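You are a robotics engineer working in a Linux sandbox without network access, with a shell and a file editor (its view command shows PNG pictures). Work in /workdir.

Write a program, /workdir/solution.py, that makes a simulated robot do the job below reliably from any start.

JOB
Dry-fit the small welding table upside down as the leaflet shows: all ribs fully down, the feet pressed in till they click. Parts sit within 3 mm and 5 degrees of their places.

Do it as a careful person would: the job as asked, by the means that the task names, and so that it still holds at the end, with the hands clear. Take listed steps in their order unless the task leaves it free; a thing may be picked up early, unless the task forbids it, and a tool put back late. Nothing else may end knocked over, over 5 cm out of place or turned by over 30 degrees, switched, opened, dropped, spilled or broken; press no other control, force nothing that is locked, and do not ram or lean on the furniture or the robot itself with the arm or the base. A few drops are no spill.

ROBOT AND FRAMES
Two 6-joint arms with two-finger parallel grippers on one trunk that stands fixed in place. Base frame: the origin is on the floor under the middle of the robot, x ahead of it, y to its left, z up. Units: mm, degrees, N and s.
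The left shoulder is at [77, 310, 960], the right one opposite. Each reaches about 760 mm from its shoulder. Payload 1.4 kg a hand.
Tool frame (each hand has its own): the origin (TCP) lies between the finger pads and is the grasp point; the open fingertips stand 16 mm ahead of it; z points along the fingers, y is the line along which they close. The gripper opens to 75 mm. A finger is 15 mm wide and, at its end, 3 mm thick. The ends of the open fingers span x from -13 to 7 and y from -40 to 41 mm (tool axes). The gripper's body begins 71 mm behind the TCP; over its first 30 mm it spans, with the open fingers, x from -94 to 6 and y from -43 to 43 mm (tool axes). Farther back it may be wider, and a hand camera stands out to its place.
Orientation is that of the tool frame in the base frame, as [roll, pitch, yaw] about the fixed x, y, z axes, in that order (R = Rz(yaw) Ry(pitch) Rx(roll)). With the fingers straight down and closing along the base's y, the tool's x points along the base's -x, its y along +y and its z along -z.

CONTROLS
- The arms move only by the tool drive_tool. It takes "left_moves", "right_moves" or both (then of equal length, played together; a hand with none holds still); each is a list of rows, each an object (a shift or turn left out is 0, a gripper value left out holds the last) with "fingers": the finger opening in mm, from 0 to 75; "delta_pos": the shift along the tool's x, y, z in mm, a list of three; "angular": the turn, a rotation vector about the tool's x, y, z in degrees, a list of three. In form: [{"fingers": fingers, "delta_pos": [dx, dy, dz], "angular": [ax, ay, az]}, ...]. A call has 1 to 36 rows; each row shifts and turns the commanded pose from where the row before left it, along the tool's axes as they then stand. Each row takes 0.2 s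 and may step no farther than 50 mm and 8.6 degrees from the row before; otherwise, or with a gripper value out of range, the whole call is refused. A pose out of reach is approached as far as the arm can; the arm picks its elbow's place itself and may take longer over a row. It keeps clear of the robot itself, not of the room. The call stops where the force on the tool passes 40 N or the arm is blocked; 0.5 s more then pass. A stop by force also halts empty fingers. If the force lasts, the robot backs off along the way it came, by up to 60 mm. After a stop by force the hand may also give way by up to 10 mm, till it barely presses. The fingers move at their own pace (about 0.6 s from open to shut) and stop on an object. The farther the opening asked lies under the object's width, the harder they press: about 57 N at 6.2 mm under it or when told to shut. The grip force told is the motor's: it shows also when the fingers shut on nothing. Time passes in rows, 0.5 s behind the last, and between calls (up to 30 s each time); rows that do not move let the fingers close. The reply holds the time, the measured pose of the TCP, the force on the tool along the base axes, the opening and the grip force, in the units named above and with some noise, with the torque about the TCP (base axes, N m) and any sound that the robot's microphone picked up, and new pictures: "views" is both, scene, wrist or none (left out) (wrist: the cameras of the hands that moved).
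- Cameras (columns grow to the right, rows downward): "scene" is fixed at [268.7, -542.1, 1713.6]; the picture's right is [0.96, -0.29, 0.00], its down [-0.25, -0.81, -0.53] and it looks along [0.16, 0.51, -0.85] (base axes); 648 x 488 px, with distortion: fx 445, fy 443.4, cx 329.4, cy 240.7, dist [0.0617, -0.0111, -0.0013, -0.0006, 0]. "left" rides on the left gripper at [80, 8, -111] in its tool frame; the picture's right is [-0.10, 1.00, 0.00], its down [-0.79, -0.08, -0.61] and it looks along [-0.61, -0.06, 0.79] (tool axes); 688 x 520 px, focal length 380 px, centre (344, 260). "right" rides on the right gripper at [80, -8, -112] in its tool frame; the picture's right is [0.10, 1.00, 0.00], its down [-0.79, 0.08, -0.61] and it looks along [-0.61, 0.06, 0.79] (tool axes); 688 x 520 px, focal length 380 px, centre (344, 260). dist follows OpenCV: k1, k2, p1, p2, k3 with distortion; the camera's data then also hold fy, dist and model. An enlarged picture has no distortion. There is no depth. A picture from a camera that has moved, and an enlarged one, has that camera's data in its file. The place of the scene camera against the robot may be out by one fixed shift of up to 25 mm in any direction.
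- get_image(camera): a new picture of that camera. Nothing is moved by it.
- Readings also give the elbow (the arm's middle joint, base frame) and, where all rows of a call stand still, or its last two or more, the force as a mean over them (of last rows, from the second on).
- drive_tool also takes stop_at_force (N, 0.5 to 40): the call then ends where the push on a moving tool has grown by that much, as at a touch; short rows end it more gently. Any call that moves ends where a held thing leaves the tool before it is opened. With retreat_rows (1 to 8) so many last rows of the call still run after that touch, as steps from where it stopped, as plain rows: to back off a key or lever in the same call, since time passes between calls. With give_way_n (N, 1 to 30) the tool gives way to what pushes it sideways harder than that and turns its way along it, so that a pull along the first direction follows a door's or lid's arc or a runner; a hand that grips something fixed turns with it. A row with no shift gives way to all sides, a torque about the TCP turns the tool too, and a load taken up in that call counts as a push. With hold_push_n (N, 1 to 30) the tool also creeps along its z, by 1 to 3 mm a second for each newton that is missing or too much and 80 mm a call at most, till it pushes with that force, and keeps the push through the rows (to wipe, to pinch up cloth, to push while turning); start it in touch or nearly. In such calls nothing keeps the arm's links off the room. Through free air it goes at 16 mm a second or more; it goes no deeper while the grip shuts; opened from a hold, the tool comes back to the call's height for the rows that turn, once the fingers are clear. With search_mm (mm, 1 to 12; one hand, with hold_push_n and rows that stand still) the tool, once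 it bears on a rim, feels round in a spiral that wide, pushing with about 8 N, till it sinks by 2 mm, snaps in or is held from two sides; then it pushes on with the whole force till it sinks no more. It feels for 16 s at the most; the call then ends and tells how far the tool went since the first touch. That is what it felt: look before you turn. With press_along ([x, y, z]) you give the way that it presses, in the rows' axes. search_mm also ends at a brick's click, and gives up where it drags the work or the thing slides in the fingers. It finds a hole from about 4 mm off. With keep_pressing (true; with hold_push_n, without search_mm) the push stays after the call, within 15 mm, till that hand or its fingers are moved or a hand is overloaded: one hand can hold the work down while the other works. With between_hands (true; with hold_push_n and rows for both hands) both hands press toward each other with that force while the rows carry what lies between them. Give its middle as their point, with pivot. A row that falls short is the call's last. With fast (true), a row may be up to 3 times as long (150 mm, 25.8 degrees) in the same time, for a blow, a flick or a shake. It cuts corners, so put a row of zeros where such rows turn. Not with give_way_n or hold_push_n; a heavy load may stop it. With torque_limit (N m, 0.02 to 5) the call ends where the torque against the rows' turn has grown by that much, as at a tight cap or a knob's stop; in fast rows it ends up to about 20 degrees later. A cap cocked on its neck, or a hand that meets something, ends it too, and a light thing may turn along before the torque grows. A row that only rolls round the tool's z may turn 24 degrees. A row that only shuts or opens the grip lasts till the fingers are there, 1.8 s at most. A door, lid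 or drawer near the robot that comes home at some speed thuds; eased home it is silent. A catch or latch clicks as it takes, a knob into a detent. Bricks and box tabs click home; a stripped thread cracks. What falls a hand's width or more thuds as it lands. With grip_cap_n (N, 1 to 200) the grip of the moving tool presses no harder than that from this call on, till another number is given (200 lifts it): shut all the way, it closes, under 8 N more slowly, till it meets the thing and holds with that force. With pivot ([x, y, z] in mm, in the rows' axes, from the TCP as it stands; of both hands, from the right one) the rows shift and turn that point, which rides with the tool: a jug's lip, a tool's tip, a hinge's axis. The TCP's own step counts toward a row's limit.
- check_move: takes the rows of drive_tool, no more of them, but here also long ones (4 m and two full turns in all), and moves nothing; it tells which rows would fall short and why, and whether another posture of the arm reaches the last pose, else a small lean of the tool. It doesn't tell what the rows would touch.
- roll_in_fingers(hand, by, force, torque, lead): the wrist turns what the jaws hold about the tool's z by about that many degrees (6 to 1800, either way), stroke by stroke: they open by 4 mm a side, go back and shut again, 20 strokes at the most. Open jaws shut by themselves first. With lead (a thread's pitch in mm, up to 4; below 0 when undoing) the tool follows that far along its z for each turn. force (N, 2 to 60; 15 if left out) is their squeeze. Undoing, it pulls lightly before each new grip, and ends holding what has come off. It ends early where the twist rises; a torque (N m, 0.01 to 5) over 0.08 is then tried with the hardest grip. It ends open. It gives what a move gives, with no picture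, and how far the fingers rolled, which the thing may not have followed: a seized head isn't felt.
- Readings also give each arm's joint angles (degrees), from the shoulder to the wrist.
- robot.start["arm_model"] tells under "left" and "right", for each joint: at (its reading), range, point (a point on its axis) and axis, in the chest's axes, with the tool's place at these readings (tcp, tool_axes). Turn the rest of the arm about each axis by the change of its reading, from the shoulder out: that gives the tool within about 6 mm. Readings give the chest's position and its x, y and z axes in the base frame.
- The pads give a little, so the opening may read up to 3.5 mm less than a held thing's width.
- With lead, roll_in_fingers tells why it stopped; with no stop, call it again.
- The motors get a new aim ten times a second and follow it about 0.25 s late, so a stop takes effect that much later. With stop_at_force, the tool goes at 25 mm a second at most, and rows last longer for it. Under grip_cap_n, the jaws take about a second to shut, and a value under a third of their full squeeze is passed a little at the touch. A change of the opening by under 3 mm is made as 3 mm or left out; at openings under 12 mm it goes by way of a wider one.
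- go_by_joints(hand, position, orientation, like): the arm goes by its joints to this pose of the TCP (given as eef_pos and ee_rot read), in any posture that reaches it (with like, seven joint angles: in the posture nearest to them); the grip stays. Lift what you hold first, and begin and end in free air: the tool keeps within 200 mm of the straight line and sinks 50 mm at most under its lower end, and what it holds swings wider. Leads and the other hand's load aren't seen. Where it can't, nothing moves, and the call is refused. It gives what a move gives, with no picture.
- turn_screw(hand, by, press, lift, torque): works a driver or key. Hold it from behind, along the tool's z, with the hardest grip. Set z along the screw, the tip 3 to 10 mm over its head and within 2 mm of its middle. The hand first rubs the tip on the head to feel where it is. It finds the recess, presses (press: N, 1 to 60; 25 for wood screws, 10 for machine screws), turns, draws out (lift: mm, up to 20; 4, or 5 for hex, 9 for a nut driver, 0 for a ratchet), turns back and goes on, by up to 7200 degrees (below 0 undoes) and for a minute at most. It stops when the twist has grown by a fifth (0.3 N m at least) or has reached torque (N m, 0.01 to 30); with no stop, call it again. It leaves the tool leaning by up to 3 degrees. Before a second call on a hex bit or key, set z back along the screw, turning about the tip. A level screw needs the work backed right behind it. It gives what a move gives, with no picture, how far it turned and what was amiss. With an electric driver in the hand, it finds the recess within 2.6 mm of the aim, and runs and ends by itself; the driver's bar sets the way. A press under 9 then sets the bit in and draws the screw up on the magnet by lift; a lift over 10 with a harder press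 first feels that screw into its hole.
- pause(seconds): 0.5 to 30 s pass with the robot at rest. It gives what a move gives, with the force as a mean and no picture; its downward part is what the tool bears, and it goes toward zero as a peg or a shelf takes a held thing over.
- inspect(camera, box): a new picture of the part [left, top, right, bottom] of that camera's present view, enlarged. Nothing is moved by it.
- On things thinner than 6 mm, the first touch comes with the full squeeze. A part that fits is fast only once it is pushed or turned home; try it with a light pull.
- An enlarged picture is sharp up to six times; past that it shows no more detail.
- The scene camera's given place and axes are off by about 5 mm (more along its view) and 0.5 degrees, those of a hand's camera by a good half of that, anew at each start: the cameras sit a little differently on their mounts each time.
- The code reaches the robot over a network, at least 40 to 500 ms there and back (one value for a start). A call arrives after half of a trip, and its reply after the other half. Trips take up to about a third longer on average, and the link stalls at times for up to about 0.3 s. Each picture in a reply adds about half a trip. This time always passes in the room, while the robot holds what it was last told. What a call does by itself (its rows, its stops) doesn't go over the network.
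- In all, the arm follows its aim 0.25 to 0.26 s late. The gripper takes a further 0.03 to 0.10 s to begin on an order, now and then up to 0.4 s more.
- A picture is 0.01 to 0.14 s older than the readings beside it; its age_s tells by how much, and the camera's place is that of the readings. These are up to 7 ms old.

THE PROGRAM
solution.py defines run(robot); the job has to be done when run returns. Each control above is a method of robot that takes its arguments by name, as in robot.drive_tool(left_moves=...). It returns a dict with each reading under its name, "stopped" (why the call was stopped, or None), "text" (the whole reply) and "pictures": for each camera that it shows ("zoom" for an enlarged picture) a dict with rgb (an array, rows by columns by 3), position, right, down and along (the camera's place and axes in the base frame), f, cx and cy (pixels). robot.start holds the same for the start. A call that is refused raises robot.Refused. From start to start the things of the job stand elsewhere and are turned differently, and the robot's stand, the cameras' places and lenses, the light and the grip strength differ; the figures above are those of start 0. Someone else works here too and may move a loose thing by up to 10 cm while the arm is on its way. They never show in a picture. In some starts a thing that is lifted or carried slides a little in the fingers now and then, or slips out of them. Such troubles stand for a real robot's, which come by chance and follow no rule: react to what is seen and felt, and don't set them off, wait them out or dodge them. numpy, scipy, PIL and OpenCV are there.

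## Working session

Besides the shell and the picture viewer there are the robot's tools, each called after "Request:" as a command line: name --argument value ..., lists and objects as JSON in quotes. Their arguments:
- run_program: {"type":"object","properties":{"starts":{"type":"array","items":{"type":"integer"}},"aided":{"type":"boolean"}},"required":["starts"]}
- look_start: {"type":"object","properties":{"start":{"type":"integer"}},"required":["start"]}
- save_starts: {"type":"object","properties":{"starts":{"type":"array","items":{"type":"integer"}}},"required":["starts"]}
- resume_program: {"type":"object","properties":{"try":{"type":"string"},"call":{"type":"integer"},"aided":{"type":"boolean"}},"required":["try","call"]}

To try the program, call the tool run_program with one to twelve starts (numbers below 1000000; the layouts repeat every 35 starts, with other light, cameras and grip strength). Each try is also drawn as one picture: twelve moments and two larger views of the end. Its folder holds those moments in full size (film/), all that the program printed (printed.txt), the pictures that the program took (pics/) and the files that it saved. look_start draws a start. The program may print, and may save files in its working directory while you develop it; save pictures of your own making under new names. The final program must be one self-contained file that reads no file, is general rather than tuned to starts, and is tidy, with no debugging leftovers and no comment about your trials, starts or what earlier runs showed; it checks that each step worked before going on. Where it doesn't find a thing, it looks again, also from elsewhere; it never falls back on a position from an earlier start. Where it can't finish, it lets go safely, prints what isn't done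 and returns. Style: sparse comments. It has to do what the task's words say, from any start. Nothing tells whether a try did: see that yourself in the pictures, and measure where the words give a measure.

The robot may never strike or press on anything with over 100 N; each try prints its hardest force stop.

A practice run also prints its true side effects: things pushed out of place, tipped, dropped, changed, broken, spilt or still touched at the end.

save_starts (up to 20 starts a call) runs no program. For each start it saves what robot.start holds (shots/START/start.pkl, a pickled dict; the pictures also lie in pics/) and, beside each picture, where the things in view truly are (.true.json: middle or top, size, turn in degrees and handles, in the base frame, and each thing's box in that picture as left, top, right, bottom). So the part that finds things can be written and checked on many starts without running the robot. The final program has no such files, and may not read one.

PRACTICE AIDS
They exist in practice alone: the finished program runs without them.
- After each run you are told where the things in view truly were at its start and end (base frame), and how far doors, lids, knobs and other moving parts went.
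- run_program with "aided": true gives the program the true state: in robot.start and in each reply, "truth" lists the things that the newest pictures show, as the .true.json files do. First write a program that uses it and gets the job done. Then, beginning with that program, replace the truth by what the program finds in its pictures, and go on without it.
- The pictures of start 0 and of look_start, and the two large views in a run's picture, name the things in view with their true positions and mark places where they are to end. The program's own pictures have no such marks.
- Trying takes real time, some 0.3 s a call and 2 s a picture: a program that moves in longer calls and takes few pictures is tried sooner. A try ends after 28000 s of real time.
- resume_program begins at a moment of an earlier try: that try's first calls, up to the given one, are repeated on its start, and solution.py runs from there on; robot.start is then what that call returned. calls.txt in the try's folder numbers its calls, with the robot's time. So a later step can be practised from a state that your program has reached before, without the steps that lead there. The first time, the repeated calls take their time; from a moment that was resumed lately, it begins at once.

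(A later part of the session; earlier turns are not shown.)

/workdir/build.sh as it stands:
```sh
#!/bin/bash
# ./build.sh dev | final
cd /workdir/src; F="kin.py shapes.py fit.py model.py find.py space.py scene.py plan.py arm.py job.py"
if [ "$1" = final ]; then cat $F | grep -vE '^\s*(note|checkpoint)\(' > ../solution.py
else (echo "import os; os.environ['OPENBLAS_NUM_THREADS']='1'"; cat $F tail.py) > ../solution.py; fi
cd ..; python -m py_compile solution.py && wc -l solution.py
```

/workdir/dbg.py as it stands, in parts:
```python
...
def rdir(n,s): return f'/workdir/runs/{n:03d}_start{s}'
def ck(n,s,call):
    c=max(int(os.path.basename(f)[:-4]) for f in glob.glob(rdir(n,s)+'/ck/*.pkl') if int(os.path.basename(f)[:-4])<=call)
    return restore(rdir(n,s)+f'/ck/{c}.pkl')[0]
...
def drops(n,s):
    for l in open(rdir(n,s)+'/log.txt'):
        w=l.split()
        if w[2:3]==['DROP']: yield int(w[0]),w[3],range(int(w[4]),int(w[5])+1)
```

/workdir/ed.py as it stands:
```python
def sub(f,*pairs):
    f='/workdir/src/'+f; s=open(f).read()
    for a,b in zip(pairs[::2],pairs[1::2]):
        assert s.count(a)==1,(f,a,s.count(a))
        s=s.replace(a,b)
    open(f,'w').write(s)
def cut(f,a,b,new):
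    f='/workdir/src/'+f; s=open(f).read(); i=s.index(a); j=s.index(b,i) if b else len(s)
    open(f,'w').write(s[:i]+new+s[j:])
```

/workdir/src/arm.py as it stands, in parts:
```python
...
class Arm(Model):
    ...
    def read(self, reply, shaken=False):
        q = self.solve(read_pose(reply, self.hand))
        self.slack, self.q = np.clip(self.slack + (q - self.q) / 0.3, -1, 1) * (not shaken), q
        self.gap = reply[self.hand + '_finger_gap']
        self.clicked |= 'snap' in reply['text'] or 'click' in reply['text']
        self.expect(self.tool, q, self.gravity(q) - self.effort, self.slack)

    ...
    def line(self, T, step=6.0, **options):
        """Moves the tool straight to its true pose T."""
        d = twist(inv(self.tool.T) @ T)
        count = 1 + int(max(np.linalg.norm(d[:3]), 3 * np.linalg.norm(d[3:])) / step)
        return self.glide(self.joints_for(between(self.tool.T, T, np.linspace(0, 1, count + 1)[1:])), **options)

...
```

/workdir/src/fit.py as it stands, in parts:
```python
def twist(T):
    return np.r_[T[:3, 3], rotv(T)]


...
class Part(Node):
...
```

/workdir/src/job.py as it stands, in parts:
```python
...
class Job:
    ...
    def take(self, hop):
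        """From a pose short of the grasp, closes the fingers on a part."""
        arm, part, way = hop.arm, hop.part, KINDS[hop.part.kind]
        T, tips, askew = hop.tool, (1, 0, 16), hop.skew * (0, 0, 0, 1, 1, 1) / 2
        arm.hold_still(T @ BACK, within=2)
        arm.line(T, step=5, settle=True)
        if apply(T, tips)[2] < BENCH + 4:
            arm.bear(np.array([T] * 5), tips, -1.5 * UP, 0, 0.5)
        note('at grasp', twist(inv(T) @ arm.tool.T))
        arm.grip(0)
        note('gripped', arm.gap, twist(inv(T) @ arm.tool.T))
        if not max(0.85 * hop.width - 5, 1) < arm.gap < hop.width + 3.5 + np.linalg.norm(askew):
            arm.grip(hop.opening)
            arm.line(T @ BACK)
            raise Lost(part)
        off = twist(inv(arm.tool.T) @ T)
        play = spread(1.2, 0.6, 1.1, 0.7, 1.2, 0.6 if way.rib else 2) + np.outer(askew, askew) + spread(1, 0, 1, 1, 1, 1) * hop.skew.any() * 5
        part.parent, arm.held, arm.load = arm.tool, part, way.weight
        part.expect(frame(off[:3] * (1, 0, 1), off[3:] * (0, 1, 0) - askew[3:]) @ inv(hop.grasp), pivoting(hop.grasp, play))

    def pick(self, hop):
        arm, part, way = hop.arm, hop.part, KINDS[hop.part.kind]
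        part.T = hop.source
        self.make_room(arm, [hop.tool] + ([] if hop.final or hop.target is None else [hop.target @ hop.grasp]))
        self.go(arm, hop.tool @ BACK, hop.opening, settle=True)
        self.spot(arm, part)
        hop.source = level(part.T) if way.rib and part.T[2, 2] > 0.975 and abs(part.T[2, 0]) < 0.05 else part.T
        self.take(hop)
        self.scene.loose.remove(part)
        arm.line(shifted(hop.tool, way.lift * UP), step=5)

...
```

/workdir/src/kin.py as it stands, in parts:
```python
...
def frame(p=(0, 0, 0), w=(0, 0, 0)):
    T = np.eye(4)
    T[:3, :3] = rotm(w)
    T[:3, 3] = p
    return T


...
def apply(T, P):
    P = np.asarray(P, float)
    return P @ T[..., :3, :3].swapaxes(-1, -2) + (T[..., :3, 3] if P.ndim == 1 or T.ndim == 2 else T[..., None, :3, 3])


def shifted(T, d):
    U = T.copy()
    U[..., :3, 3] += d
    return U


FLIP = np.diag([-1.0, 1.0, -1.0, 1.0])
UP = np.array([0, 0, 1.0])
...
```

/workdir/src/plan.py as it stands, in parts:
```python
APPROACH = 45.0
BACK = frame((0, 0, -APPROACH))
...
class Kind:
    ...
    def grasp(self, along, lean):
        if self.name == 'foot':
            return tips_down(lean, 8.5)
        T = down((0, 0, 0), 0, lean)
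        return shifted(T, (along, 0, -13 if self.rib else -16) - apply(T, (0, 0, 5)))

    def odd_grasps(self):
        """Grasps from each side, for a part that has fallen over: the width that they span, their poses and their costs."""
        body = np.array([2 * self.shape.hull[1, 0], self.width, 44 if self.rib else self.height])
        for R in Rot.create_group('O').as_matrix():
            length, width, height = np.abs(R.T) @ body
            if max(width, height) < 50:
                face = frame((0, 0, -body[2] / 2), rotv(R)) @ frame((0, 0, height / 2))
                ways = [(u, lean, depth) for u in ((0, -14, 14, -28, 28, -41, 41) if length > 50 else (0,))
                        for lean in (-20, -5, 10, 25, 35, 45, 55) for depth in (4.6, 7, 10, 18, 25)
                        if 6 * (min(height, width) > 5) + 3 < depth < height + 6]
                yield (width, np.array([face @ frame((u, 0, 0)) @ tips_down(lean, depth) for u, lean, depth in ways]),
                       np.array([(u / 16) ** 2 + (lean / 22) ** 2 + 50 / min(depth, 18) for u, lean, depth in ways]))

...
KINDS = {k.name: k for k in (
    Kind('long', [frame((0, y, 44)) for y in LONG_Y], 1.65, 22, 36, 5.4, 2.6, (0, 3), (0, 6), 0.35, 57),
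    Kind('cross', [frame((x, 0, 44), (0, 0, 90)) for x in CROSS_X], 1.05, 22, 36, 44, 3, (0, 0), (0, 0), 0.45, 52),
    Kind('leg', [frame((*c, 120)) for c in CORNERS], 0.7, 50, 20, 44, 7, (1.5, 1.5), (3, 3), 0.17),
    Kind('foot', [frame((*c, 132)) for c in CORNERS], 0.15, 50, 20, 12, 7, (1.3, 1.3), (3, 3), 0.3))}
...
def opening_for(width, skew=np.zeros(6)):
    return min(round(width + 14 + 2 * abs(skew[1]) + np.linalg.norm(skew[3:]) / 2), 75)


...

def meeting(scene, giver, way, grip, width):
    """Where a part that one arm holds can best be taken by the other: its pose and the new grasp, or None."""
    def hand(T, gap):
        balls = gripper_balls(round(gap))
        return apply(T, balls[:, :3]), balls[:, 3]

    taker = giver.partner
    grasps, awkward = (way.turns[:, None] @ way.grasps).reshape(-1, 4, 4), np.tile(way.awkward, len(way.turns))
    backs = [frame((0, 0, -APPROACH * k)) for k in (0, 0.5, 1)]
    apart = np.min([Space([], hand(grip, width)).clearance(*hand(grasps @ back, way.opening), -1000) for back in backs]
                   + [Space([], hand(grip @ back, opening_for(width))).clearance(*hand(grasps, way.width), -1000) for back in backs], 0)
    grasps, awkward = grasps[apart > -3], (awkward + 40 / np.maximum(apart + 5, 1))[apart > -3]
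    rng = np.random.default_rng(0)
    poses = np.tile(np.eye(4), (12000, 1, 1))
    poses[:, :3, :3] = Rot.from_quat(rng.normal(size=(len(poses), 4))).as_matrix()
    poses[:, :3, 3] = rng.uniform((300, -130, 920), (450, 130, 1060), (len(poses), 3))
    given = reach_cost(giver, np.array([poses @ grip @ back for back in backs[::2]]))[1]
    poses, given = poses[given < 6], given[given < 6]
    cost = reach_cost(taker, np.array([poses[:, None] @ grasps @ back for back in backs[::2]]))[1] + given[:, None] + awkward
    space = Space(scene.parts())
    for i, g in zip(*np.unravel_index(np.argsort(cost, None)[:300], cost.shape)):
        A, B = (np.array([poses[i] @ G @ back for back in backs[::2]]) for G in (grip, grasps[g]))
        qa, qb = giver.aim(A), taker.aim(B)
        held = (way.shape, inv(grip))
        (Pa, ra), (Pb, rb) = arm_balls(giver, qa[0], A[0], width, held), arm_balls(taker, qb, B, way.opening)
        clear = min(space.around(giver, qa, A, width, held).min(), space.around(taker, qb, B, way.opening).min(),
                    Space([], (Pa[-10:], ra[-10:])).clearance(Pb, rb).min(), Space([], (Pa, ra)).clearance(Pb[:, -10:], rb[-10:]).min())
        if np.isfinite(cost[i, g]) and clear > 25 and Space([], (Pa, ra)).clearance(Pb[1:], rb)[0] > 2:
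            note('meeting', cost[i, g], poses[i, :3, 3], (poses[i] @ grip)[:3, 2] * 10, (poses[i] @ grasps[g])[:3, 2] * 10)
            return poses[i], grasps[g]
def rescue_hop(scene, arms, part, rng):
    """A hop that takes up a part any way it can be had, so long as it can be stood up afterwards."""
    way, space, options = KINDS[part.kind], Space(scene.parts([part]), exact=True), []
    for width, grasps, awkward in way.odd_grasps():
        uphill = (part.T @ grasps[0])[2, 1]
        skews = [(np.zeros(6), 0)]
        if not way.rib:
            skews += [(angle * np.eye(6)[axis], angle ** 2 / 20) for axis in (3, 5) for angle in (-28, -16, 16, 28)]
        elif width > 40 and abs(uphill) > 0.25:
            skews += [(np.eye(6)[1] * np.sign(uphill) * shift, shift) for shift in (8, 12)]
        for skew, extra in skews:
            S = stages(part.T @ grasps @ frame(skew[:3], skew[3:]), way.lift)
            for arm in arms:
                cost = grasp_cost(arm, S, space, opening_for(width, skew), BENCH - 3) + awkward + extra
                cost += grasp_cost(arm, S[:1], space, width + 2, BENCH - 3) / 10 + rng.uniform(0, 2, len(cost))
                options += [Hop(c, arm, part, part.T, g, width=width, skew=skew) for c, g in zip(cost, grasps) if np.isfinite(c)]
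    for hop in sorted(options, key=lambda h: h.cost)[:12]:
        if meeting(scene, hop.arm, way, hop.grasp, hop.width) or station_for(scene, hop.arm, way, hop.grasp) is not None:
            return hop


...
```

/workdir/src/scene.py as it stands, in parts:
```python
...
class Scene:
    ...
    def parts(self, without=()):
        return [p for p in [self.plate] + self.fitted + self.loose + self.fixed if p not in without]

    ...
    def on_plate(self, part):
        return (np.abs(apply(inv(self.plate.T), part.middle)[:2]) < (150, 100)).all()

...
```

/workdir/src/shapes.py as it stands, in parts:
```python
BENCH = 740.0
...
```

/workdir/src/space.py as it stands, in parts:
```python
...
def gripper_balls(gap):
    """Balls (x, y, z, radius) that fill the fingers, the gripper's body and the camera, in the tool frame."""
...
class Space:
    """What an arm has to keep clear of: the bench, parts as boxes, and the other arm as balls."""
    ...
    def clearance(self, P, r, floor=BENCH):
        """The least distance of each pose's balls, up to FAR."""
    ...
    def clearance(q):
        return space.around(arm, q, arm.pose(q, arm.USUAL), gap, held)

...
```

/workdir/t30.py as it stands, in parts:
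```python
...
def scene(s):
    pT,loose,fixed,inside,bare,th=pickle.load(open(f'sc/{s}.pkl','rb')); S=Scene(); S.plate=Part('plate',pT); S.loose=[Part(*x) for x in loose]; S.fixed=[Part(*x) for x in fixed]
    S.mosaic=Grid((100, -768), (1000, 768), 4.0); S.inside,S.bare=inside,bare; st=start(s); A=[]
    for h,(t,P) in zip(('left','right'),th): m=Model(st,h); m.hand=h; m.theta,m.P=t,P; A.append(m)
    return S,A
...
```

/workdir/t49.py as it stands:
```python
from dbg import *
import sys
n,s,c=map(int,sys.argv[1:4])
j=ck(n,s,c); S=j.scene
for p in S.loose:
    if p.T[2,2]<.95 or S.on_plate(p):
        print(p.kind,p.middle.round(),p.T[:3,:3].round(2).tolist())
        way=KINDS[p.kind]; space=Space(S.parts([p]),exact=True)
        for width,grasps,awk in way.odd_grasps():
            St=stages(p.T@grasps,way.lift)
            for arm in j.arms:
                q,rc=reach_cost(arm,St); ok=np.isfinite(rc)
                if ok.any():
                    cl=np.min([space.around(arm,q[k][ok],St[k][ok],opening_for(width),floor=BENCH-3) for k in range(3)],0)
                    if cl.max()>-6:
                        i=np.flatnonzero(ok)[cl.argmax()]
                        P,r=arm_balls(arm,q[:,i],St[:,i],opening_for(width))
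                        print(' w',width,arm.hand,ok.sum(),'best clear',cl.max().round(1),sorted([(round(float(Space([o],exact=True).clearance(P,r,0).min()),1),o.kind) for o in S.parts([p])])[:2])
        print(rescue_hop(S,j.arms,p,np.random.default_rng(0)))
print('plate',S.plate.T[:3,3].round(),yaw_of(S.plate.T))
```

```bash
cd /workdir; echo '{"most":12}' > conf.json; python - <<'E'
from ed import *
sub('plan.py',"length, width, height = np.abs(R.T) @ body","length, width, height = (np.abs(R.T) @ body).round(1)",
"""    way, space, options = KINDS[part.kind], Space(scene.parts([part]), exact=True), []
""","""    way, options = KINDS[part.kind], []
    space = Space(scene.parts([part, scene.plate]) + [Part('plate', shifted(scene.plate.T, -3 * UP))], exact=True)
""")
sub('job.py',"if apply(T, tips)[2] < BENCH + 4:","if apply(T, tips)[2] < BENCH + 4 + 6 * self.scene.on_plate(part):",
"""        self.take(hop)
        self.scene.loose.remove(part)
        arm.line(shifted(hop.tool, way.lift * UP), step=5)""","""        lift = max(way.lift, way.hover * self.scene.on_plate(part))
        self.take(hop)
        self.scene.loose.remove(part)
        arm.line(shifted(hop.tool, lift * UP), step=5)""")
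E
./build.sh dev; sed -i 's/space=Space(S.parts(\[p\]),exact=True)/space=Space(S.parts([p,S.plate])+[Part("plate",shifted(S.plate.T,-3*UP))],exact=True)/' t49.py; python t49.py 35 62 76; python t49.py 35 56 405; for s in 52 53 54 55 56 57 58 59 60 61 62 63; do W=600 ./R 35 $s; done
```

```text
2360 solution.py
long [444.  71. 748.] [[0.91, 0.0, 0.42], [0.42, 0.0, -0.91], [-0.0, 1.0, 0.0]]
 w 44.0 left 129 best clear 3.9 [(0.9, 'plate'), (22.9, 'foot')]
 w 44.0 right 93 best clear 3.9 [(0.9, 'plate'), (22.9, 'foot')]
 w 44.0 left 24 best clear 3.4 [(0.4, 'plate'), (37.8, 'foot')]
<dev.Hop object at 0x7f416fbde350>
plate [456. -55. 746.] 88.49214297212183
cross [ 506. -240.  743.] [[0.96, -0.0, -0.28], [0.28, 0.0, 0.96], [-0.0, -1.0, 0.01]]
 w 44.0 right 117 best clear 3.8 [(5.1, 'foot'), (9.3, 'cross rack')]
<dev.Hop object at 0x7fd41cf84050>
plate [434. -55. 746.] -12.384863811978223
== 52 ins 18

197 F-cross 516,-274,877 L@insert S(277 0.98 517|534,-273,769|0) 
381 F-leg 429,74,889 L@insert S(226 0.94 260|513,162,754|89) S(145 0.84 257|610,181,800|0) R7 H 
598 F-foot 479,-340,945 L@insert S(-12 0.78 75|263,-345,752|2) S(78 0.82 133|631,-561,754|74) R27 S(109 0.78 218|367,-380,755|88) R5 H S(113 0.80 219|372,-375,755|74) R4 H S(96 0.77 214|372,-375,755|74) R4 H 
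== 53 ins 40

89 F-long 477,360,852 L@insert S(316 0.89 918|471,358,774|0) 
141 F-long 378,-74,800 L@insert S(500 0.87 970|374,-75,771|0) 
245 F-cross 406,-22,851 L@insert S(323 0.91 626|443,-47,786|78) R11 H 
642 F-foot 263,-112,907 L@insert S(9 0.80 176|267,-221,769|95) !736:Jammeda part does not go in  !825:Jammeda part does not go in  L@stand_up S(110 0.80 216|415,-386,752|74) R4 H !953:Jammeda part does not go in  !1040:Jammeda part does not go in  !1137:Jammeda part does not go in  !1235:Jammeda part does not go in  
== 54 ins 3

130 F-long 378,-3,778 L@insert S(-163 0.87 362|377,35,764|0) 
154 F-long 379,-2,801 L@insert S(397 0.91 943|374,0,765|0) 
203 F-long 369,-103,803 L@insert S(639 0.93 1084|366,-97,771|0) S(-82 0.76 466|374,0,770|179) !260:a part or its place is out o !308:a part or its place is out o !356:a part or its place is out o !404:a part or its place is out o !452:a part or its place is out o !500:a part or its place is out o !548:a part or its place is out o !596:a part or its place is out o 
== 55 ins 17

161 F-cross 472,-92,849 L@insert S(308 0.87 745|472,-131,791|89) R8 H 
353 F-cross 508,-343,1035 L@insert S(355 0.84 606|526,-381,788|0) 
405 F-leg 543,-161,878 L@insert S(143 0.84 383|565,-163,804|89) R7 H 
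659 F-foot 453,-439,932 L@insert S(-14 0.79 65|276,-332,749|0) S(-54 0.50 172|564,-434,781|146) !718:a part was not found  S(-13 0.65 143|559,-424,775|147) S(-82 0.51 176|433,-346,776|10) S(-48 0.47 144|461,-459,777|71) S(-46 0.50 187|566,-415,781|21) !808:a part was not found  S(-9 0.60 139|426,-425,777|165) S(-51 0.47 166|429,-387,798|42) S(-92 0.40 203|441,-430,795|15) S(-40 0.51 184|438,-417,779|6) !898:a part was not found  S(-24 0.61 150|424,-454,778|162) S(-24 0.53 120|436,-429,793|136) S(-40 0.48 121|460,-352,764|8) S(-39 0.57 173|459,-337,765|1) !988:a part was not found  S(8 0.67 122
== 56 ins 11
!121:the part or the plate is out 
185 F-long 424,168,815 L@pick S(456 0.93 947|418,170,772|0) 
284 F-cross 483,-247,1060 L@insert S(292 0.78 604|506,-239,742|90) S(39 0.69 184|498,-184,753|17) !453:a part or its place is out o !501:a part or its place is out o !549:a part or its place is out o !597:a part or its place is out o !645:a part or its place is out o !693:a part or its place is out o !741:a part or its place is out o !789:a part or its place is out o 
== 57 ins 18

244 F-cross 555,-366,913 L@insert S(198 0.85 561|558,-366,769|0) 
383 F-leg 410,321,952 L@insert S(45 0.73 382|424,299,760|93) R11 H 
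497 F-leg 275,169,832 L@insert S(251 0.92 348|270,196,800|0) 
592 F-foot 426,-261,797 L@insert S(90 0.76 208|407,-273,751|1) 
== 58 ins 19

288 F-cross 541,-326,946 L@insert S(176 0.82 541|565,-345,776|59) R21 H 
617 F-foot 444,-277,853 L@insert S(131 0.86 203|404,-345,755|89) R5 H 
== 59 ins 17

138 F-long 471,165,849 L@insert S(572 0.89 859|479,209,790|0) 
489 F-foot 599,-324,895 L@insert S(58 0.68 237|577,-411,760|1) 
577 F-foot 422,-287,903 L@insert S(63 0.72 178|343,-355,754|75) R5 H 
664 F-foot 453,-352,934 L@insert S(-50 0.51 169|473,-307,764|17) S(-86 0.44 227|517,-429,781|92) !693:a part was not found  S(-10 0.59 142|590,-357,779|130) S(-55 0.53 189|473,-303,764|2) S(-31 0.54 113|452,-328,808|38) S(-43 0.53 186|604,-354,782|174) !783:a part was not found  S(-5 0.61 122|593,-358,776|150) S(-36 0.56 174|460,-361,788|76) S(-90 0.40 182|517,-423,773|82) S(-27 0.54 132|485,-408,793|3) !873:a part was not found  S(-20 0.50 85|525,-436,766|34) S(-23 0.56 122|479,-334,778|54) S(-50 0.45 170|596,-326,782|98) S(-45 0.47 165|449,-330,783|7) !964:a part was not found  S(0 0.61 151|
== 60 ins 18

416 F-leg 274,-40,880 L@insert S(3 0.91 156|273,-39,806|0) S(-55 0.40 123|211,30,800|3) !446:a part was not found  S(2 0.87 204|291,94,805|179) S(96 0.84 259|271,-39,806|0) !516:no free way  !519:no free way  
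621 F-foot 299,-530,772 L@pick S(87 0.75 205|297,-527,752|3) 
== 61 ins 19

57 F-long 416,164,847 L@insert S(-62 0.69 889|403,170,773|0) 
204 F-cross 410,-97,816 L@insert S(218 0.93 478|408,-98,767|0) 
392 F-leg 405,-43,1003 L@insert S(80 0.79 300|426,0,793|57) 
491 F-leg 472,-37,943 L@insert S(135 0.86 204|525,72,754|89) R11 
562 F-leg 343,182,947 L@insert S(-63 0.38 109|292,-17,804|5) S(-28 0.80 168|463,56,805|0) !591:a part was not found  S(251 0.94 296|456,317,754|89) R5 H L@pick S(71 0.76 177|253,-56,752|3) 
== 62 ins 42
L@insert S(565 0.94 735|443,71,748|89) L@insert S(460 0.84 903|432,214,791|0) !212:Jammeda part does not go in  !299:Jammeda part does not go in  !381:Jammeda part does not go in  !459:Jammeda part does not go in  !620:Jammeda part does not go in  !703:Jammeda part does not go in  !787:Jammeda part does not go in  !876:Jammeda part does not go in  !970:Jammeda part does not go in  
== 63 ins 20

134 F-long 450,2,800 L@insert S(-14 0.79 908|449,2,766|0) 
235 F-cross 526,-336,852 L@insert S(124 0.77 572|521,-335,772|1) 
482 F-leg 536,144,879 L@insert S(56 0.91 142|533,144,805|0) !505:no free way  !507:no free way  
576 F-leg 516,387,884 L@insert S(156 0.85 272|508,384,801|0) 
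630 F-leg 615,445,930 L@insert S(197 0.74 442|550,424,755|89) R7 H 
```

```bash
cd /workdir; for d in runs/03[0-4]_start* runs/02[6-9]_start*; do grep -H -E "TROUBLE" $d/log.txt | sed -E 's/runs\///; s/\/log.txt//' | cut -c1-90; done | head -70
```

```text
031_start43:269 691 TROUBLE Trouble('no free way') [<FrameSummary file <string>, line 8 in
031_start43:309 786 TROUBLE Trouble('no free way') [<FrameSummary file <string>, line 8 in
031_start43:352 894 TROUBLE Trouble('no free way') [<FrameSummary file <string>, line 8 in
031_start43:392 990 TROUBLE Trouble('no free way') [<FrameSummary file <string>, line 8 in
031_start43:434 1094 TROUBLE Trouble('no free way') [<FrameSummary file <string>, line 8 i
031_start43:478 1206 TROUBLE Trouble('no free way') [<FrameSummary file <string>, line 8 i
033_start46:492 1303 TROUBLE Trouble('it does not go in') [<FrameSummary file <string>, li
033_start46:594 1576 TROUBLE Trouble('it does not go in') [<FrameSummary file <string>, li
033_start46:696 1848 TROUBLE Trouble('it does not go in') [<FrameSummary file <string>, li
033_start46:723 1904 TROUBLE Lost leg adv
033_start46:839 2250 TROUBLE Trouble('it does not go in') [<FrameSummary file <string>, li
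033_start46:925 2464 TROUBLE Trouble('it does not go in') [<FrameSummary file <string>, li
033_start46:1006 2692 TROUBLE Trouble('a part was not found') [<FrameSummary file <string>
033_start46:1062 2849 TROUBLE Trouble('the grip missed') [<FrameSummary file <string>, lin
034_start38:53 106 TROUBLE Trouble('the plate is not where it was') [<FrameSummary file so
034_start43:2031 5671 TROUBLE Lost cross pick
034_start43:2065 5807 TROUBLE Lost cross pick
034_start43:2068 5810 TROUBLE Trouble('the arm was stopped on its way') [<FrameSummary fil
034_start43:2908 8198 TROUBLE Lost cross pick
034_start43:3632 10298 TROUBLE Lost cross pick
034_start43:3635 10300 TROUBLE Trouble('the arm was stopped on its way') [<FrameSummary fi
034_start43:3683 10390 TROUBLE Trouble('a part or its place is out of reach') []
034_start43:3731 10506 TROUBLE Trouble('a part or its place is out of reach') []
034_start43:3779 10597 TROUBLE Trouble('a part or its place is out of reach') []
034_start43:3827 10689 TROUBLE Trouble('a part or its place is out of reach') []
034_start43:3875 10781 TROUBLE Trouble('a part or its place is out of reach') []
034_start43:3923 10872 TROUBLE Trouble('a part or its place is out of reach') []
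034_start43:3971 10964 TROUBLE Trouble('a part or its place is out of reach') []
034_start43:4019 11056 TROUBLE Trouble('a part or its place is out of reach') []
034_start46:310 765 TROUBLE Lost cross insert
034_start46:549 1442 TROUBLE Jammed('a part does not go in') [<FrameSummary file solution.
034_start47:53 108 TROUBLE Trouble('the plate is not where it was') [<FrameSummary file so
034_start49:465 1139 TROUBLE Jammed('a part does not go in') [<FrameSummary file solution.
034_start50:109 260 TROUBLE Lost long insert
034_start50:274 734 TROUBLE Lost cross pick
026_start0:57 125 TROUBLE Trouble('no free way') 4
026_start0:83 177 TROUBLE Trouble('no free way') 5
026_start0:573 1573 TROUBLE Lost(<<run_path>.Part object at 0x7f6245b4ded0>) 8
026_start2:572 1524 TROUBLE Trouble('it does not click') 3
026_start3:557 1432 TROUBLE Trouble('a part is not where it was') 4
026_start3:647 1630 TROUBLE Trouble('no free way') 4
026_start3:673 1676 TROUBLE Trouble('no free way') 5
026_start3:712 1762 TROUBLE Trouble('no free way') 4
026_start4:225 561 TROUBLE Trouble('a part or its place is out of reach') 2
026_start4:273 652 TROUBLE Trouble('a part or its place is out of reach') 2
026_start4:321 744 TROUBLE Trouble('a part or its place is out of reach') 2
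026_start4:369 837 TROUBLE Trouble('a part or its place is out of reach') 2
026_start4:417 930 TROUBLE Trouble('a part or its place is out of reach') 2
026_start5:542 1737 TROUBLE Trouble('a part or its place is out of reach') 2
026_start5:590 1850 TROUBLE Trouble('a part or its place is out of reach') 2
026_start5:638 1956 TROUBLE Trouble('a part or its place is out of reach') 2
026_start5:686 2064 TROUBLE Trouble('a part or its place is out of reach') 2
026_start5:734 2172 TROUBLE Trouble('a part or its place is out of reach') 2
026_start6:50 100 TROUBLE Trouble('a part or its place is out of reach') 2
026_start6:98 205 TROUBLE Trouble('a part or its place is out of reach') 2
026_start6:146 309 TROUBLE Trouble('a part or its place is out of reach') 2
026_start6:194 414 TROUBLE Trouble('a part or its place is out of reach') 2
026_start6:242 521 TROUBLE Trouble('a part or its place is out of reach') 2
027_start35:298 715 TROUBLE Lost(<<run_path>.Part object at 0x7f28cdee1b50>) 8
027_start41:467 1353 TROUBLE Trouble('a part or its place is out of reach') 2
027_start41:515 1462 TROUBLE Trouble('a part or its place is out of reach') 2
027_start41:563 1566 TROUBLE Trouble('a part or its place is out of reach') 2
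027_start41:611 1670 TROUBLE Trouble('a part or its place is out of reach') 2
027_start41:659 1775 TROUBLE Trouble('a part or its place is out of reach') 2
027_start43:164 403 TROUBLE Trouble('no free way') 4
027_start43:190 452 TROUBLE Trouble('no free way') 5
027_start43:230 547 TROUBLE Lost(<<run_path>.Part object at 0x7f961a2dd040>) 6
027_start44:443 1143 TROUBLE Trouble('a part is not where it was') 4
027_start45:523 1324 TROUBLE Lost(<<run_path>.Part object at 0x7f6522aee0d0>) 8
027_start46:394 1011 TROUBLE Lost(<<run_path>.Part object at 0x7fb20e6c1ad0>) 8
```

```bash
cd /workdir; W=150 ./L 35 52 "." 2000 | awk '$1>=690 && $1<=800' | grep -v still | head -70
```

```text
690 1933 go right 19 40.00
692 1939 SEEK foot 78.92 0.82 133.76 [631.4 -561.6 754.6] 74.56
692 1939 review foot 0.82 [-0.0 -0.0 0.0 0.1 -0.1 -0.1]
692 1939 meeting 14.23 [365.3 -128.8 930.6] [-0.4 8.1 -5.9] [9.6 -2.6 -1.1]
692 1939 HOP foot right False 27.07 [621.6 -567.8 757.8] False [-13.8 -100.8] 24.00 [-0.0 -16.0 -0.0]
692 1939 go right 50 25.26
695 1974 spot foot 0.92 45.27 0.83 [0.3 -0.7 0.6 -2.7 1.2 0.6] #218
697 1984 at grasp [4.0 0.2 1.8 -0.2 0.4 -0.2]
698 1986 gripped 23.10 [0.1 0.2 0.5 -0.1 -0.1 -0.2]
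700 1987 held foot 0.52 20.05 [0.9 -1.3 -2.4 -3.2 6.7 1.5] [0.3 1.1 0.3 1.3 0.8 0.7] #219
700 1987 held foot 1.00 15.50 [-1.8 7.4 -3.0 -7.7 8.0 -1.1] [0.3 1.2 0.7 2.7 0.7 0.7] #219
700 1987 go left 2 40.00
701 1988 go right 57 23.26
705 2005 go left 2 40.00
706 2006 go right 44 40.00
709 2016 go right 35 40.00
711 2023 go right 36 40.00
713 2030 go right 28 40.00
715 2036 go right 23 40.00
717 2042 go right 23 40.00
719 2049 SEEK foot 109.28 0.78 218.83 [367.7 -380.5 755.2] 88.25
719 2049 review foot 0.77 [0.0 0.1 -0.0 -0.2 -0.2 0.1]
719 2049 meeting 16.97 [320.9 1.9 948.4] [0.7 9.0 -4.3] [1.2 -8.3 -5.5]
719 2049 HOP foot right False 5.58 [376.0 -389.1 755.7] False [0.0 -65.6] 29.60 [0.0 0.0 0.0]
719 2049 go right 39 28.15
722 2083 spot foot 0.94 38.82 0.94 [0.3 -1.2 0.7 0.4 -0.6 -0.4] #226
724 2093 at grasp [-0.1 -0.6 0.9 0.1 -0.1 0.1]
725 2094 gripped 29.30 [-0.4 -0.2 -0.2 0.1 0.0 0.0]
727 2096 held foot 1.00 19.16 [0.0 -0.6 2.3 0.0 -0.2 0.0] [0.3 0.7 0.3 0.5 0.9 0.7] #227
727 2096 go left 2 40.00
728 2097 meeting 14.84 [320.9 1.9 948.4] [0.7 9.0 -4.3] [1.2 -8.3 -5.5]
728 2097 go right 69 17.97
731 2110 held foot 0.94 19.08 [-0.0 -0.3 0.0 -0.5 -0.1 0.1] [0.3 0.6 0.3 0.4 0.7 0.7] #228
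731 2110 go left 47 28.84
734 2120 offered 0.93 38.45 [0.0 5.6 -2.5 -0.8 -0.2 -0.5] #229
736 2129 at grasp [1.4 -0.2 0.1 -0.1 0.1 -0.3]
737 2135 gripped 39.60 [1.2 -0.1 0.2 -0.0 0.2 -0.2]
739 2138 go right 70 24.68
743 2154 go left 47 40.00
744 2160 go right 44 40.00
747 2170 go right 29 40.00
749 2177 go right 36 40.00
751 2183 go right 28 40.00
753 2190 go right 23 40.00
755 2196 go right 22 40.00
757 2202 SEEK foot 113.45 0.80 219.94 [372.0 -375.4 755.2] 74.94
757 2202 review foot 0.79 [-0.1 -0.0 0.0 0.0 -0.1 0.2]
757 2202 meeting 17.03 [316.8 -79.7 1005.4] [1.8 8.0 -5.7] [2.2 -9.2 -3.3]
757 2202 HOP foot right False 4.67 [380.2 -367.2 758.3] False [0.0 -65.6] 29.60 [0.0 0.0 0.0]
757 2202 go right 27 27.59
759 2232 spot foot 0.95 39.32 0.95 [0.7 1.8 1.8 -0.4 0.4 -0.1] #236
761 2242 at grasp [0.8 1.0 0.4 -0.1 0.1 0.1]
762 2243 gripped 29.00 [1.2 1.5 0.2 -0.3 0.2 0.1]
764 2245 held foot 1.00 18.50 [-0.2 1.4 0.7 -0.4 -0.4 0.0] [0.4 0.7 0.3 0.5 0.9 0.7] #237
764 2245 go left 2 40.00
765 2246 meeting 14.80 [316.8 -79.7 1005.4] [1.8 8.0 -5.7] [2.2 -9.2 -3.3]
765 2246 go right 51 15.61
767 2254 held foot 1.00 19.75 [-0.1 0.8 0.2 0.5 0.2 -0.0] [0.3 0.6 0.3 0.4 0.7 0.8] #238
767 2254 go left 58 28.49
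770 2263 offered 0.90 38.86 [1.6 -5.7 -3.9 -1.1 0.2 -0.2] #239
772 2273 at grasp [1.2 -0.3 0.4 -0.1 0.3 -0.0]
773 2278 gripped 38.90 [1.2 -0.3 0.5 -0.1 0.3 -0.0]
775 2282 go right 51 22.83
779 2296 go left 58 40.00
780 2302 go right 44 40.00
783 2312 go right 35 40.00
785 2320 go right 36 40.00
787 2326 go right 28 40.00
789 2332 go right 23 40.00
791 2339 go right 22 40.00
```

```bash
cd /workdir; python - <<'E'
import cv2, numpy as np
ims=[]
for k in (228,229,238,239):
    im=cv2.imread(f'runs/035_start52/ov/{k}.jpg'); ims.append(cv2.resize(im[0:300,170:520],None,fx=2,fy=2))
cv2.imwrite('v/m.png',np.vstack([np.hstack(ims[:2]),np.hstack(ims[2:])]))
E
```

```text
(no output)
```

View /workdir/v/m.png

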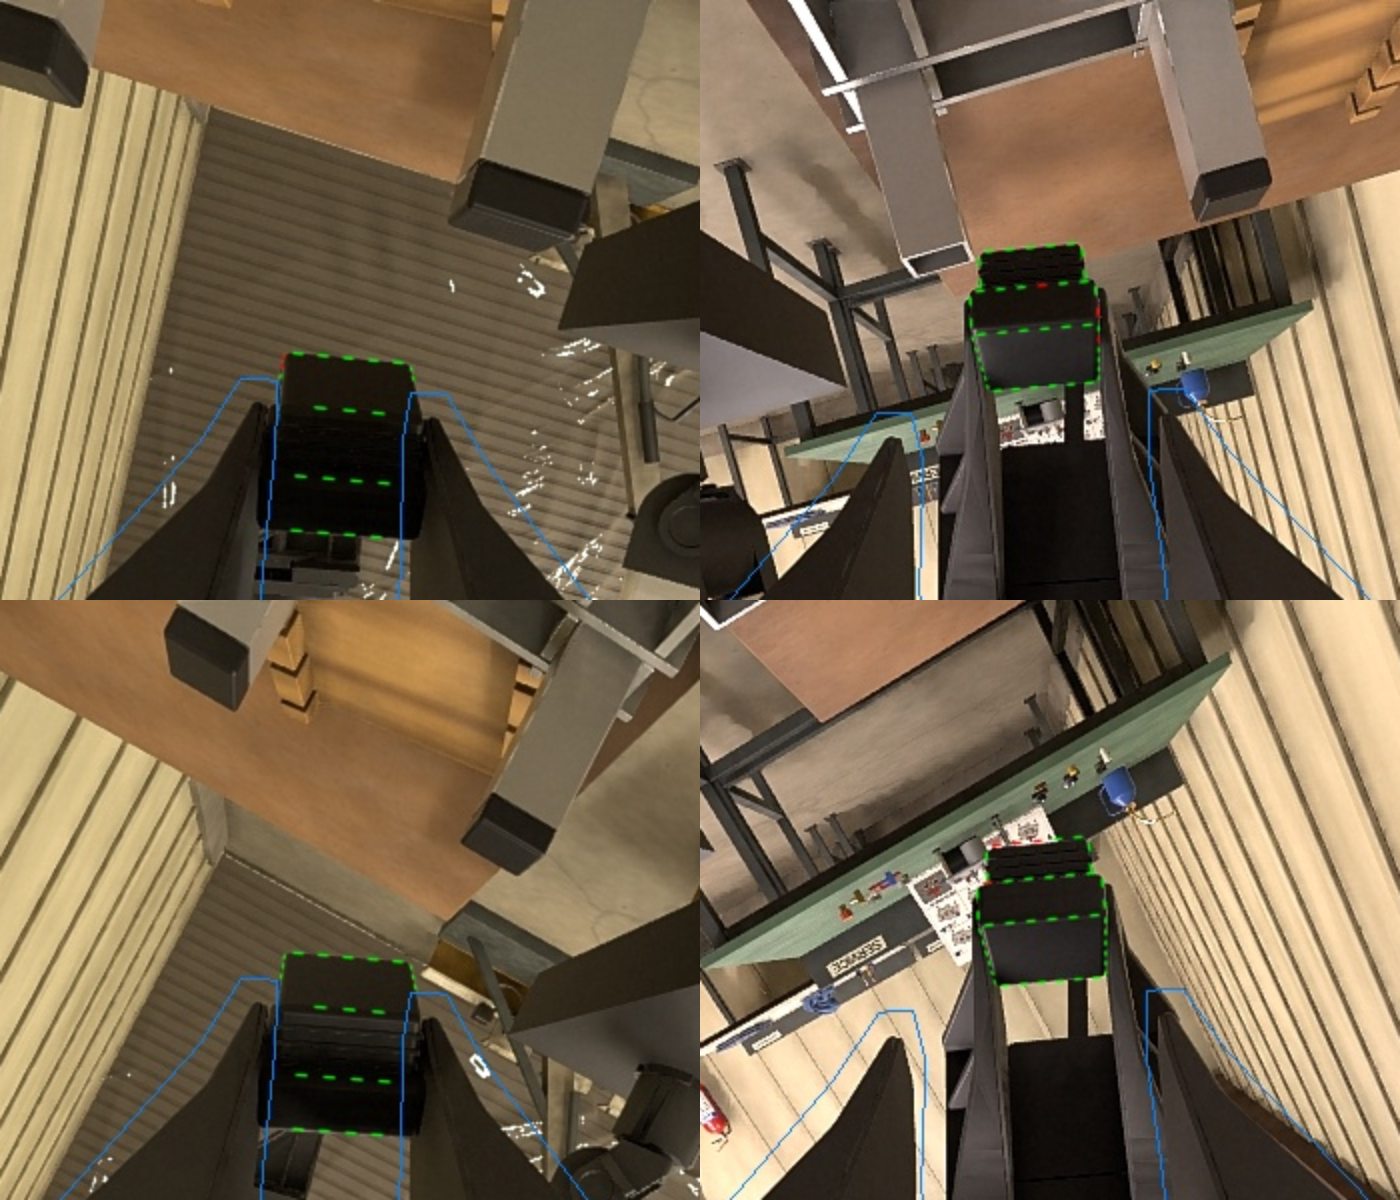

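```bash
cd /workdir; for f in runs/03[2-5]_start*/log.txt; do awk -v f=$(dirname $f) '/ HOP /{k=$4; w=$(NF-3); g=$(NF-5) $(NF-4)} / meeting /{m=$4} / offered /{o=1} / gripped /{if(o){print f,$1,k,w,g,"meet",m,"gap",$4}; o=0}' $f; done; cat > t50.py <<'E'
from dbg import *
way=KINDS['foot']
def hand(T, gap):
    balls = gripper_balls(round(gap))
    return apply(T, balls[:, :3]), balls[:, 3]
grasps = (way.turns[:, None] @ way.grasps).reshape(-1, 4, 4)
backs = [frame((0, 0, -APPROACH * k)) for k in (0, 0.5, 1)]
seen=set()
for width,gs,aw in way.odd_grasps():
    key=(width,round(gs[0][2,2],1),round(gs[0][2,0],1))
    if key in seen: continue
    seen.add(key); out=[]
    for grip,a in zip(gs,aw):
        apart = np.min([Space([], hand(grip, width)).clearance(*hand(grasps @ back, way.opening), -1000) for back in backs]
                   + [Space([], hand(grip @ back, opening_for(width))).clearance(*hand(grasps, way.width), -1000) for back in backs], 0)
        out.append((round(float(apart.max()),1),int(apart.argmax())//6,int(apart.argmax())%6))
    print(key,out)
E
python t50.py
```

```text
runs/032_start45 553 foot False -401.8740.1] meet 6.69 gap 28.80
runs/033_start46 427 leg False 279.9754.8] meet 3.03 gap 29.50
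runs/034_start46 339 cross 44.00 [4.2113.4] meet 7.10 gap 4.60
runs/035_start52 428 leg 30.00 [-0.0-76.6] meet 4.07 gap 29.50
runs/035_start52 737 foot 29.60 [0.0-65.6] meet 14.84 gap 39.60
runs/035_start52 773 foot 29.60 [0.0-65.6] meet 14.80 gap 38.90
runs/035_start52 808 foot 29.60 [-13.9-100.0] meet 10.10 gap 28.80
runs/035_start53 280 cross 44.00 [-26.03.9] meet 8.16 gap 4.50
runs/035_start53 859 foot 29.60 [-0.0-76.6] meet 12.16 gap 28.90
runs/035_start55 192 cross 44.00 [-1.1-7.9] meet 8.96 gap 4.70
runs/035_start55 438 leg 30.00 [-0.0-87.3] meet 3.50 gap 29.60
runs/035_start57 415 leg 30.00 [-7.0-135.0] meet 3.24 gap 29.60
runs/035_start58 320 cross 44.00 [-4.2-19.6] meet 9.63 gap 4.60
runs/035_start58 649 foot 24.00 [13.961.9] meet 13.26 gap 28.90
runs/035_start59 610 foot 24.00 [2.03.9] meet 12.57 gap 29.20
runs/035_start61 656 leg 30.00 [-0.0-76.6] meet 3.92 gap 29.40
runs/035_start63 662 leg 30.00 [-0.050.5] meet 6.41 gap 29.60
(np.float64(29.6), np.float64(0.9), np.float64(-0.3)) [(16.4, 1, 4), (12.0, 1, 4), (8.6, 1, 4), (15.9, 1, 4), (12.7, 1, 3), (10.5, 3, 3), (16.0, 1, 4), (12.8, 1, 3), (10.9, 1, 2), (16.7, 1, 4), (13.5, 1, 3), (11.4, 1, 2), (17.2, 1, 4), (13.9, 1, 3), (11.7, 1, 3), (17.7, 1, 4), (13.9, 1, 4), (10.7, 3, 4), (17.9, 1, 5), (13.1, 3, 5), (8.8, 3, 5)]
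(np.float64(29.6), np.float64(-0.9), np.float64(0.3)) [(-26.9, 1, 5), (-24.2, 3, 0), (-24.6, 1, 0), (-31.0, 3, 1), (-29.3, 1, 1), (-31.2, 3, 1), (-37.4, 3, 0), (-40.4, 1, 0), (-39.6, 3, 0), (-30.3, 0, 5), (-36.6, 1, 0), (-37.3, 1, 0), (-29.4, 0, 4), (-33.6, 1, 0), (-31.2, 0, 5), (-23.8, 0, 5), (-31.0, 0, 5), (-29.7, 0, 4), (-17.0, 0, 5), (-19.1, 0, 5), (-19.4, 0, 5)]
(np.float64(24.0), np.float64(-0.0), np.float64(0.0)) [(2.6, 0, 0), (-3.0, 0, 0), (-6.3, 0, 1), (3.0, 0, 0), (-1.5, 0, 0), (-5.3, 0, 1), (3.5, 0, 0), (0.9, 0, 0), (-1.1, 0, 0), (4.6, 0, 0), (1.1, 0, 0), (-1.7, 0, 0), (4.9, 0, 0), (0.6, 0, 0), (-3.2, 0, 0), (4.6, 0, 0), (-0.9, 0, 0), (-5.1, 0, 0), (4.0, 0, 0), (-2.6, 0, 0), (-6.8, 3, 1)]
(np.float64(29.6), np.float64(-0.3), np.float64(-0.9)) [(0.9, 3, 5), (-2.0, 3, 5), (-3.0, 1, 0), (0.3, 3, 5), (-2.0, 3, 4), (-2.4, 3, 4), (1.2, 3, 5), (-0.7, 0, 2), (-1.8, 0, 2), (2.6, 3, 5), (2.2, 0, 3), (1.4, 0, 2), (3.6, 3, 5), (3.9, 0, 4), (4.1, 2, 3), (4.6, 3, 5), (6.0, 0, 4), (7.3, 0, 5), (5.1, 0, 4), (7.6, 0, 5), (10.0, 0, 5)]
(np.float64(29.6), np.float64(0.3), np.float64(0.9)) [(5.4, 0, 4), (7.5, 0, 5), (9.3, 0, 5), (3.6, 0, 4), (4.4, 0, 4), (5.1, 0, 4), (1.6, 0, 3), (1.2, 0, 3), (2.0, 2, 2), (1.1, 3, 5), (-0.7, 2, 2), (-1.9, 3, 4), (1.7, 3, 5), (-1.5, 3, 4), (-2.0, 3, 5), (2.3, 3, 5), (-2.7, 3, 5), (-9.0, 3, 5), (-16.8, 3, 5), (-22.3, 3, 5), (-24.4, 2, 5)]
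```

```bash
cd /workdir; python - <<'E'
from ed import *
cut('plan.py','def meeting(','    rng = np.random.default_rng(0)\n    poses = np.tile','''def second_grasps(way, grip, width):
    """The grasps on a part that keep clear of a hand which holds it already, and their costs."""
    def hand(T, gap):
        balls = gripper_balls(round(gap))
        return apply(T, balls[:, :3]), balls[:, 3]

    grasps, awkward = (way.turns[:, None] @ way.grasps).reshape(-1, 4, 4), np.tile(way.awkward, len(way.turns))
    apart = np.inf
    for back in (frame((0, 0, -APPROACH * k)) for k in (0, 0.5, 1)):
        apart = np.minimum(apart, Space([], hand(grip, width)).clearance(*hand(grasps @ back, way.opening), -1000))
        apart = np.minimum(apart, Space([], hand(grip @ back, opening_for(width))).clearance(*hand(grasps, way.width), -1000))
    return grasps[apart > -0.5], (awkward + 40 / np.maximum(apart + 2, 1))[apart > -0.5]


def meeting(scene, giver, way, grip, width):
    """Where a part that one arm holds can best be taken by the other: its pose and the new grasp, or None."""
    taker, backs = giver.partner, (np.eye(4), BACK)
    grasps, awkward = second_grasps(way, grip, width)
''')
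sub('plan.py',"[poses @ grip @ back for back in backs[::2]]","[poses @ grip @ back for back in backs]",
"grasps @ back for back in backs[::2]]))[1]","grasps @ back for back in backs]))[1]",
"@ G @ back for back in backs[::2]])","@ G @ back for back in backs])",
"""    for hop in sorted(options, key=lambda h: h.cost)[:12]:
""","""    options = sorted(options, key=lambda h: h.cost)[:100]
    for hop in options:
        hop.cost += 0 if hop.grasp[2, 2] < -0.85 else second_grasps(way, hop.grasp, hop.width + 1)[1].min(initial=40)
    for hop in sorted(options, key=lambda h: h.cost)[:12]:
""")
E
./build.sh dev; cat > t51.py <<'E'
from dbg import *
import sys,time
for n,s in [(35,52),(35,53),(35,55),(35,57),(35,58),(35,59),(35,61),(35,63),(34,46)]:
    L=open(rdir(n,s)+'/log.txt').read().split('\n')
    for l in L:
        w=l.split()
        if w[2:3]==['HOP'] and '] False [' in l:
            j=ck(n,s,int(w[0])); S=j.scene
            for p in S.loose:
                if p.kind==w[3] and p.T[2,2]<.95:
                    t=time.time(); h=rescue_hop(S,j.arms,p,np.random.default_rng(0))
                    way=KINDS[p.kind]
                    print(s,w[0],p.kind,'old',w[6],'new',h and (round(h.cost,1),h.width,twist(h.grasp@FLIP)[[0,4]].round(),h.skew[[1,3,5]],round(second_grasps(way,h.grasp,h.width+1)[1].min(initial=99),1)),round(time.time()-t))
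E
python t51.py 2>&1 | grep -v meeting
```

```text
2369 solution.py
52 411 leg old 7.30 new (np.float64(9.4), np.float64(30.0), array([ 0., 73.]), array([0., 0., 0.]), np.float64(1.0)) 6
52 692 foot old 27.07 new (np.float64(36.0), np.float64(24.0), array([ -22., -101.]), array([ -0., -16.,  -0.]), np.float64(7.0)) 3
52 719 foot old 5.58 new (np.float64(15.1), np.float64(24.0), array([ -4., -20.]), array([0., 0., 0.]), np.float64(7.2)) 4
52 757 foot old 4.67 new (np.float64(12.5), np.float64(29.6), array([ 0., 84.]), array([0., 0., 0.]), np.float64(4.2)) 4
52 793 foot old 4.68 new (np.float64(11.1), np.float64(29.6), array([-14.,   0.]), array([0., 0., 0.]), np.float64(5.0)) 4
53 261 cross old 11.88 new (np.float64(14.6), np.float64(44.0), array([-29.,  -8.]), array([0., 0., 0.]), np.float64(3.4)) 2
53 843 foot old 4.94 new (np.float64(15.5), np.float64(29.6), array([ -0., -94.]), array([0., 0., 0.]), np.float64(7.0)) 4
55 176 cross old 8.47 new (np.float64(13.6), np.float64(44.0), array([-18., -20.]), array([0., 0., 0.]), np.float64(3.6)) 2
55 421 leg old 7.65 new (np.float64(9.4), np.float64(30.0), array([ -0., -87.]), array([0., 0., 0.]), np.float64(1.8)) 6
57 398 leg old 11.51 new (np.float64(12.3), np.float64(30.0), array([  -7., -135.]), array([0., 0., 0.]), np.float64(1.0)) 6
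58 304 cross old 21.50 new (np.float64(26.0), np.float64(44.0), array([-18., -20.]), array([-12.,  -0.,  -0.]), np.float64(3.6)) 2
58 632 foot old 5.02 new (np.float64(12.0), np.float64(29.6), array([ 6., 95.]), array([0., 0., 0.]), np.float64(6.0)) 4
59 593 foot old 5.72 new (np.float64(13.6), np.float64(29.6), array([ 0., 73.]), array([0., 0., 0.]), np.float64(6.6)) 5
61 506 leg old 11.61 new (np.float64(18.8), np.float64(30.0), array([-22., -70.]), array([0., 0., 0.]), np.float64(3.8)) 7
61 639 leg old 5.61 new (np.float64(8.3), np.float64(30.0), array([ -0., -77.]), array([0., 0., 0.]), np.float64(1.3)) 4
63 645 leg old 7.10 new (np.float64(11.9), np.float64(30.0), array([ 0., 51.]), array([0., 0., 0.]), np.float64(3.7)) 2
46 323 cross old 9.49 new (np.float64(13.5), np.float64(44.0), array([ 18., 113.]), array([0., 0., 0.]), np.float64(3.6)) 2
```

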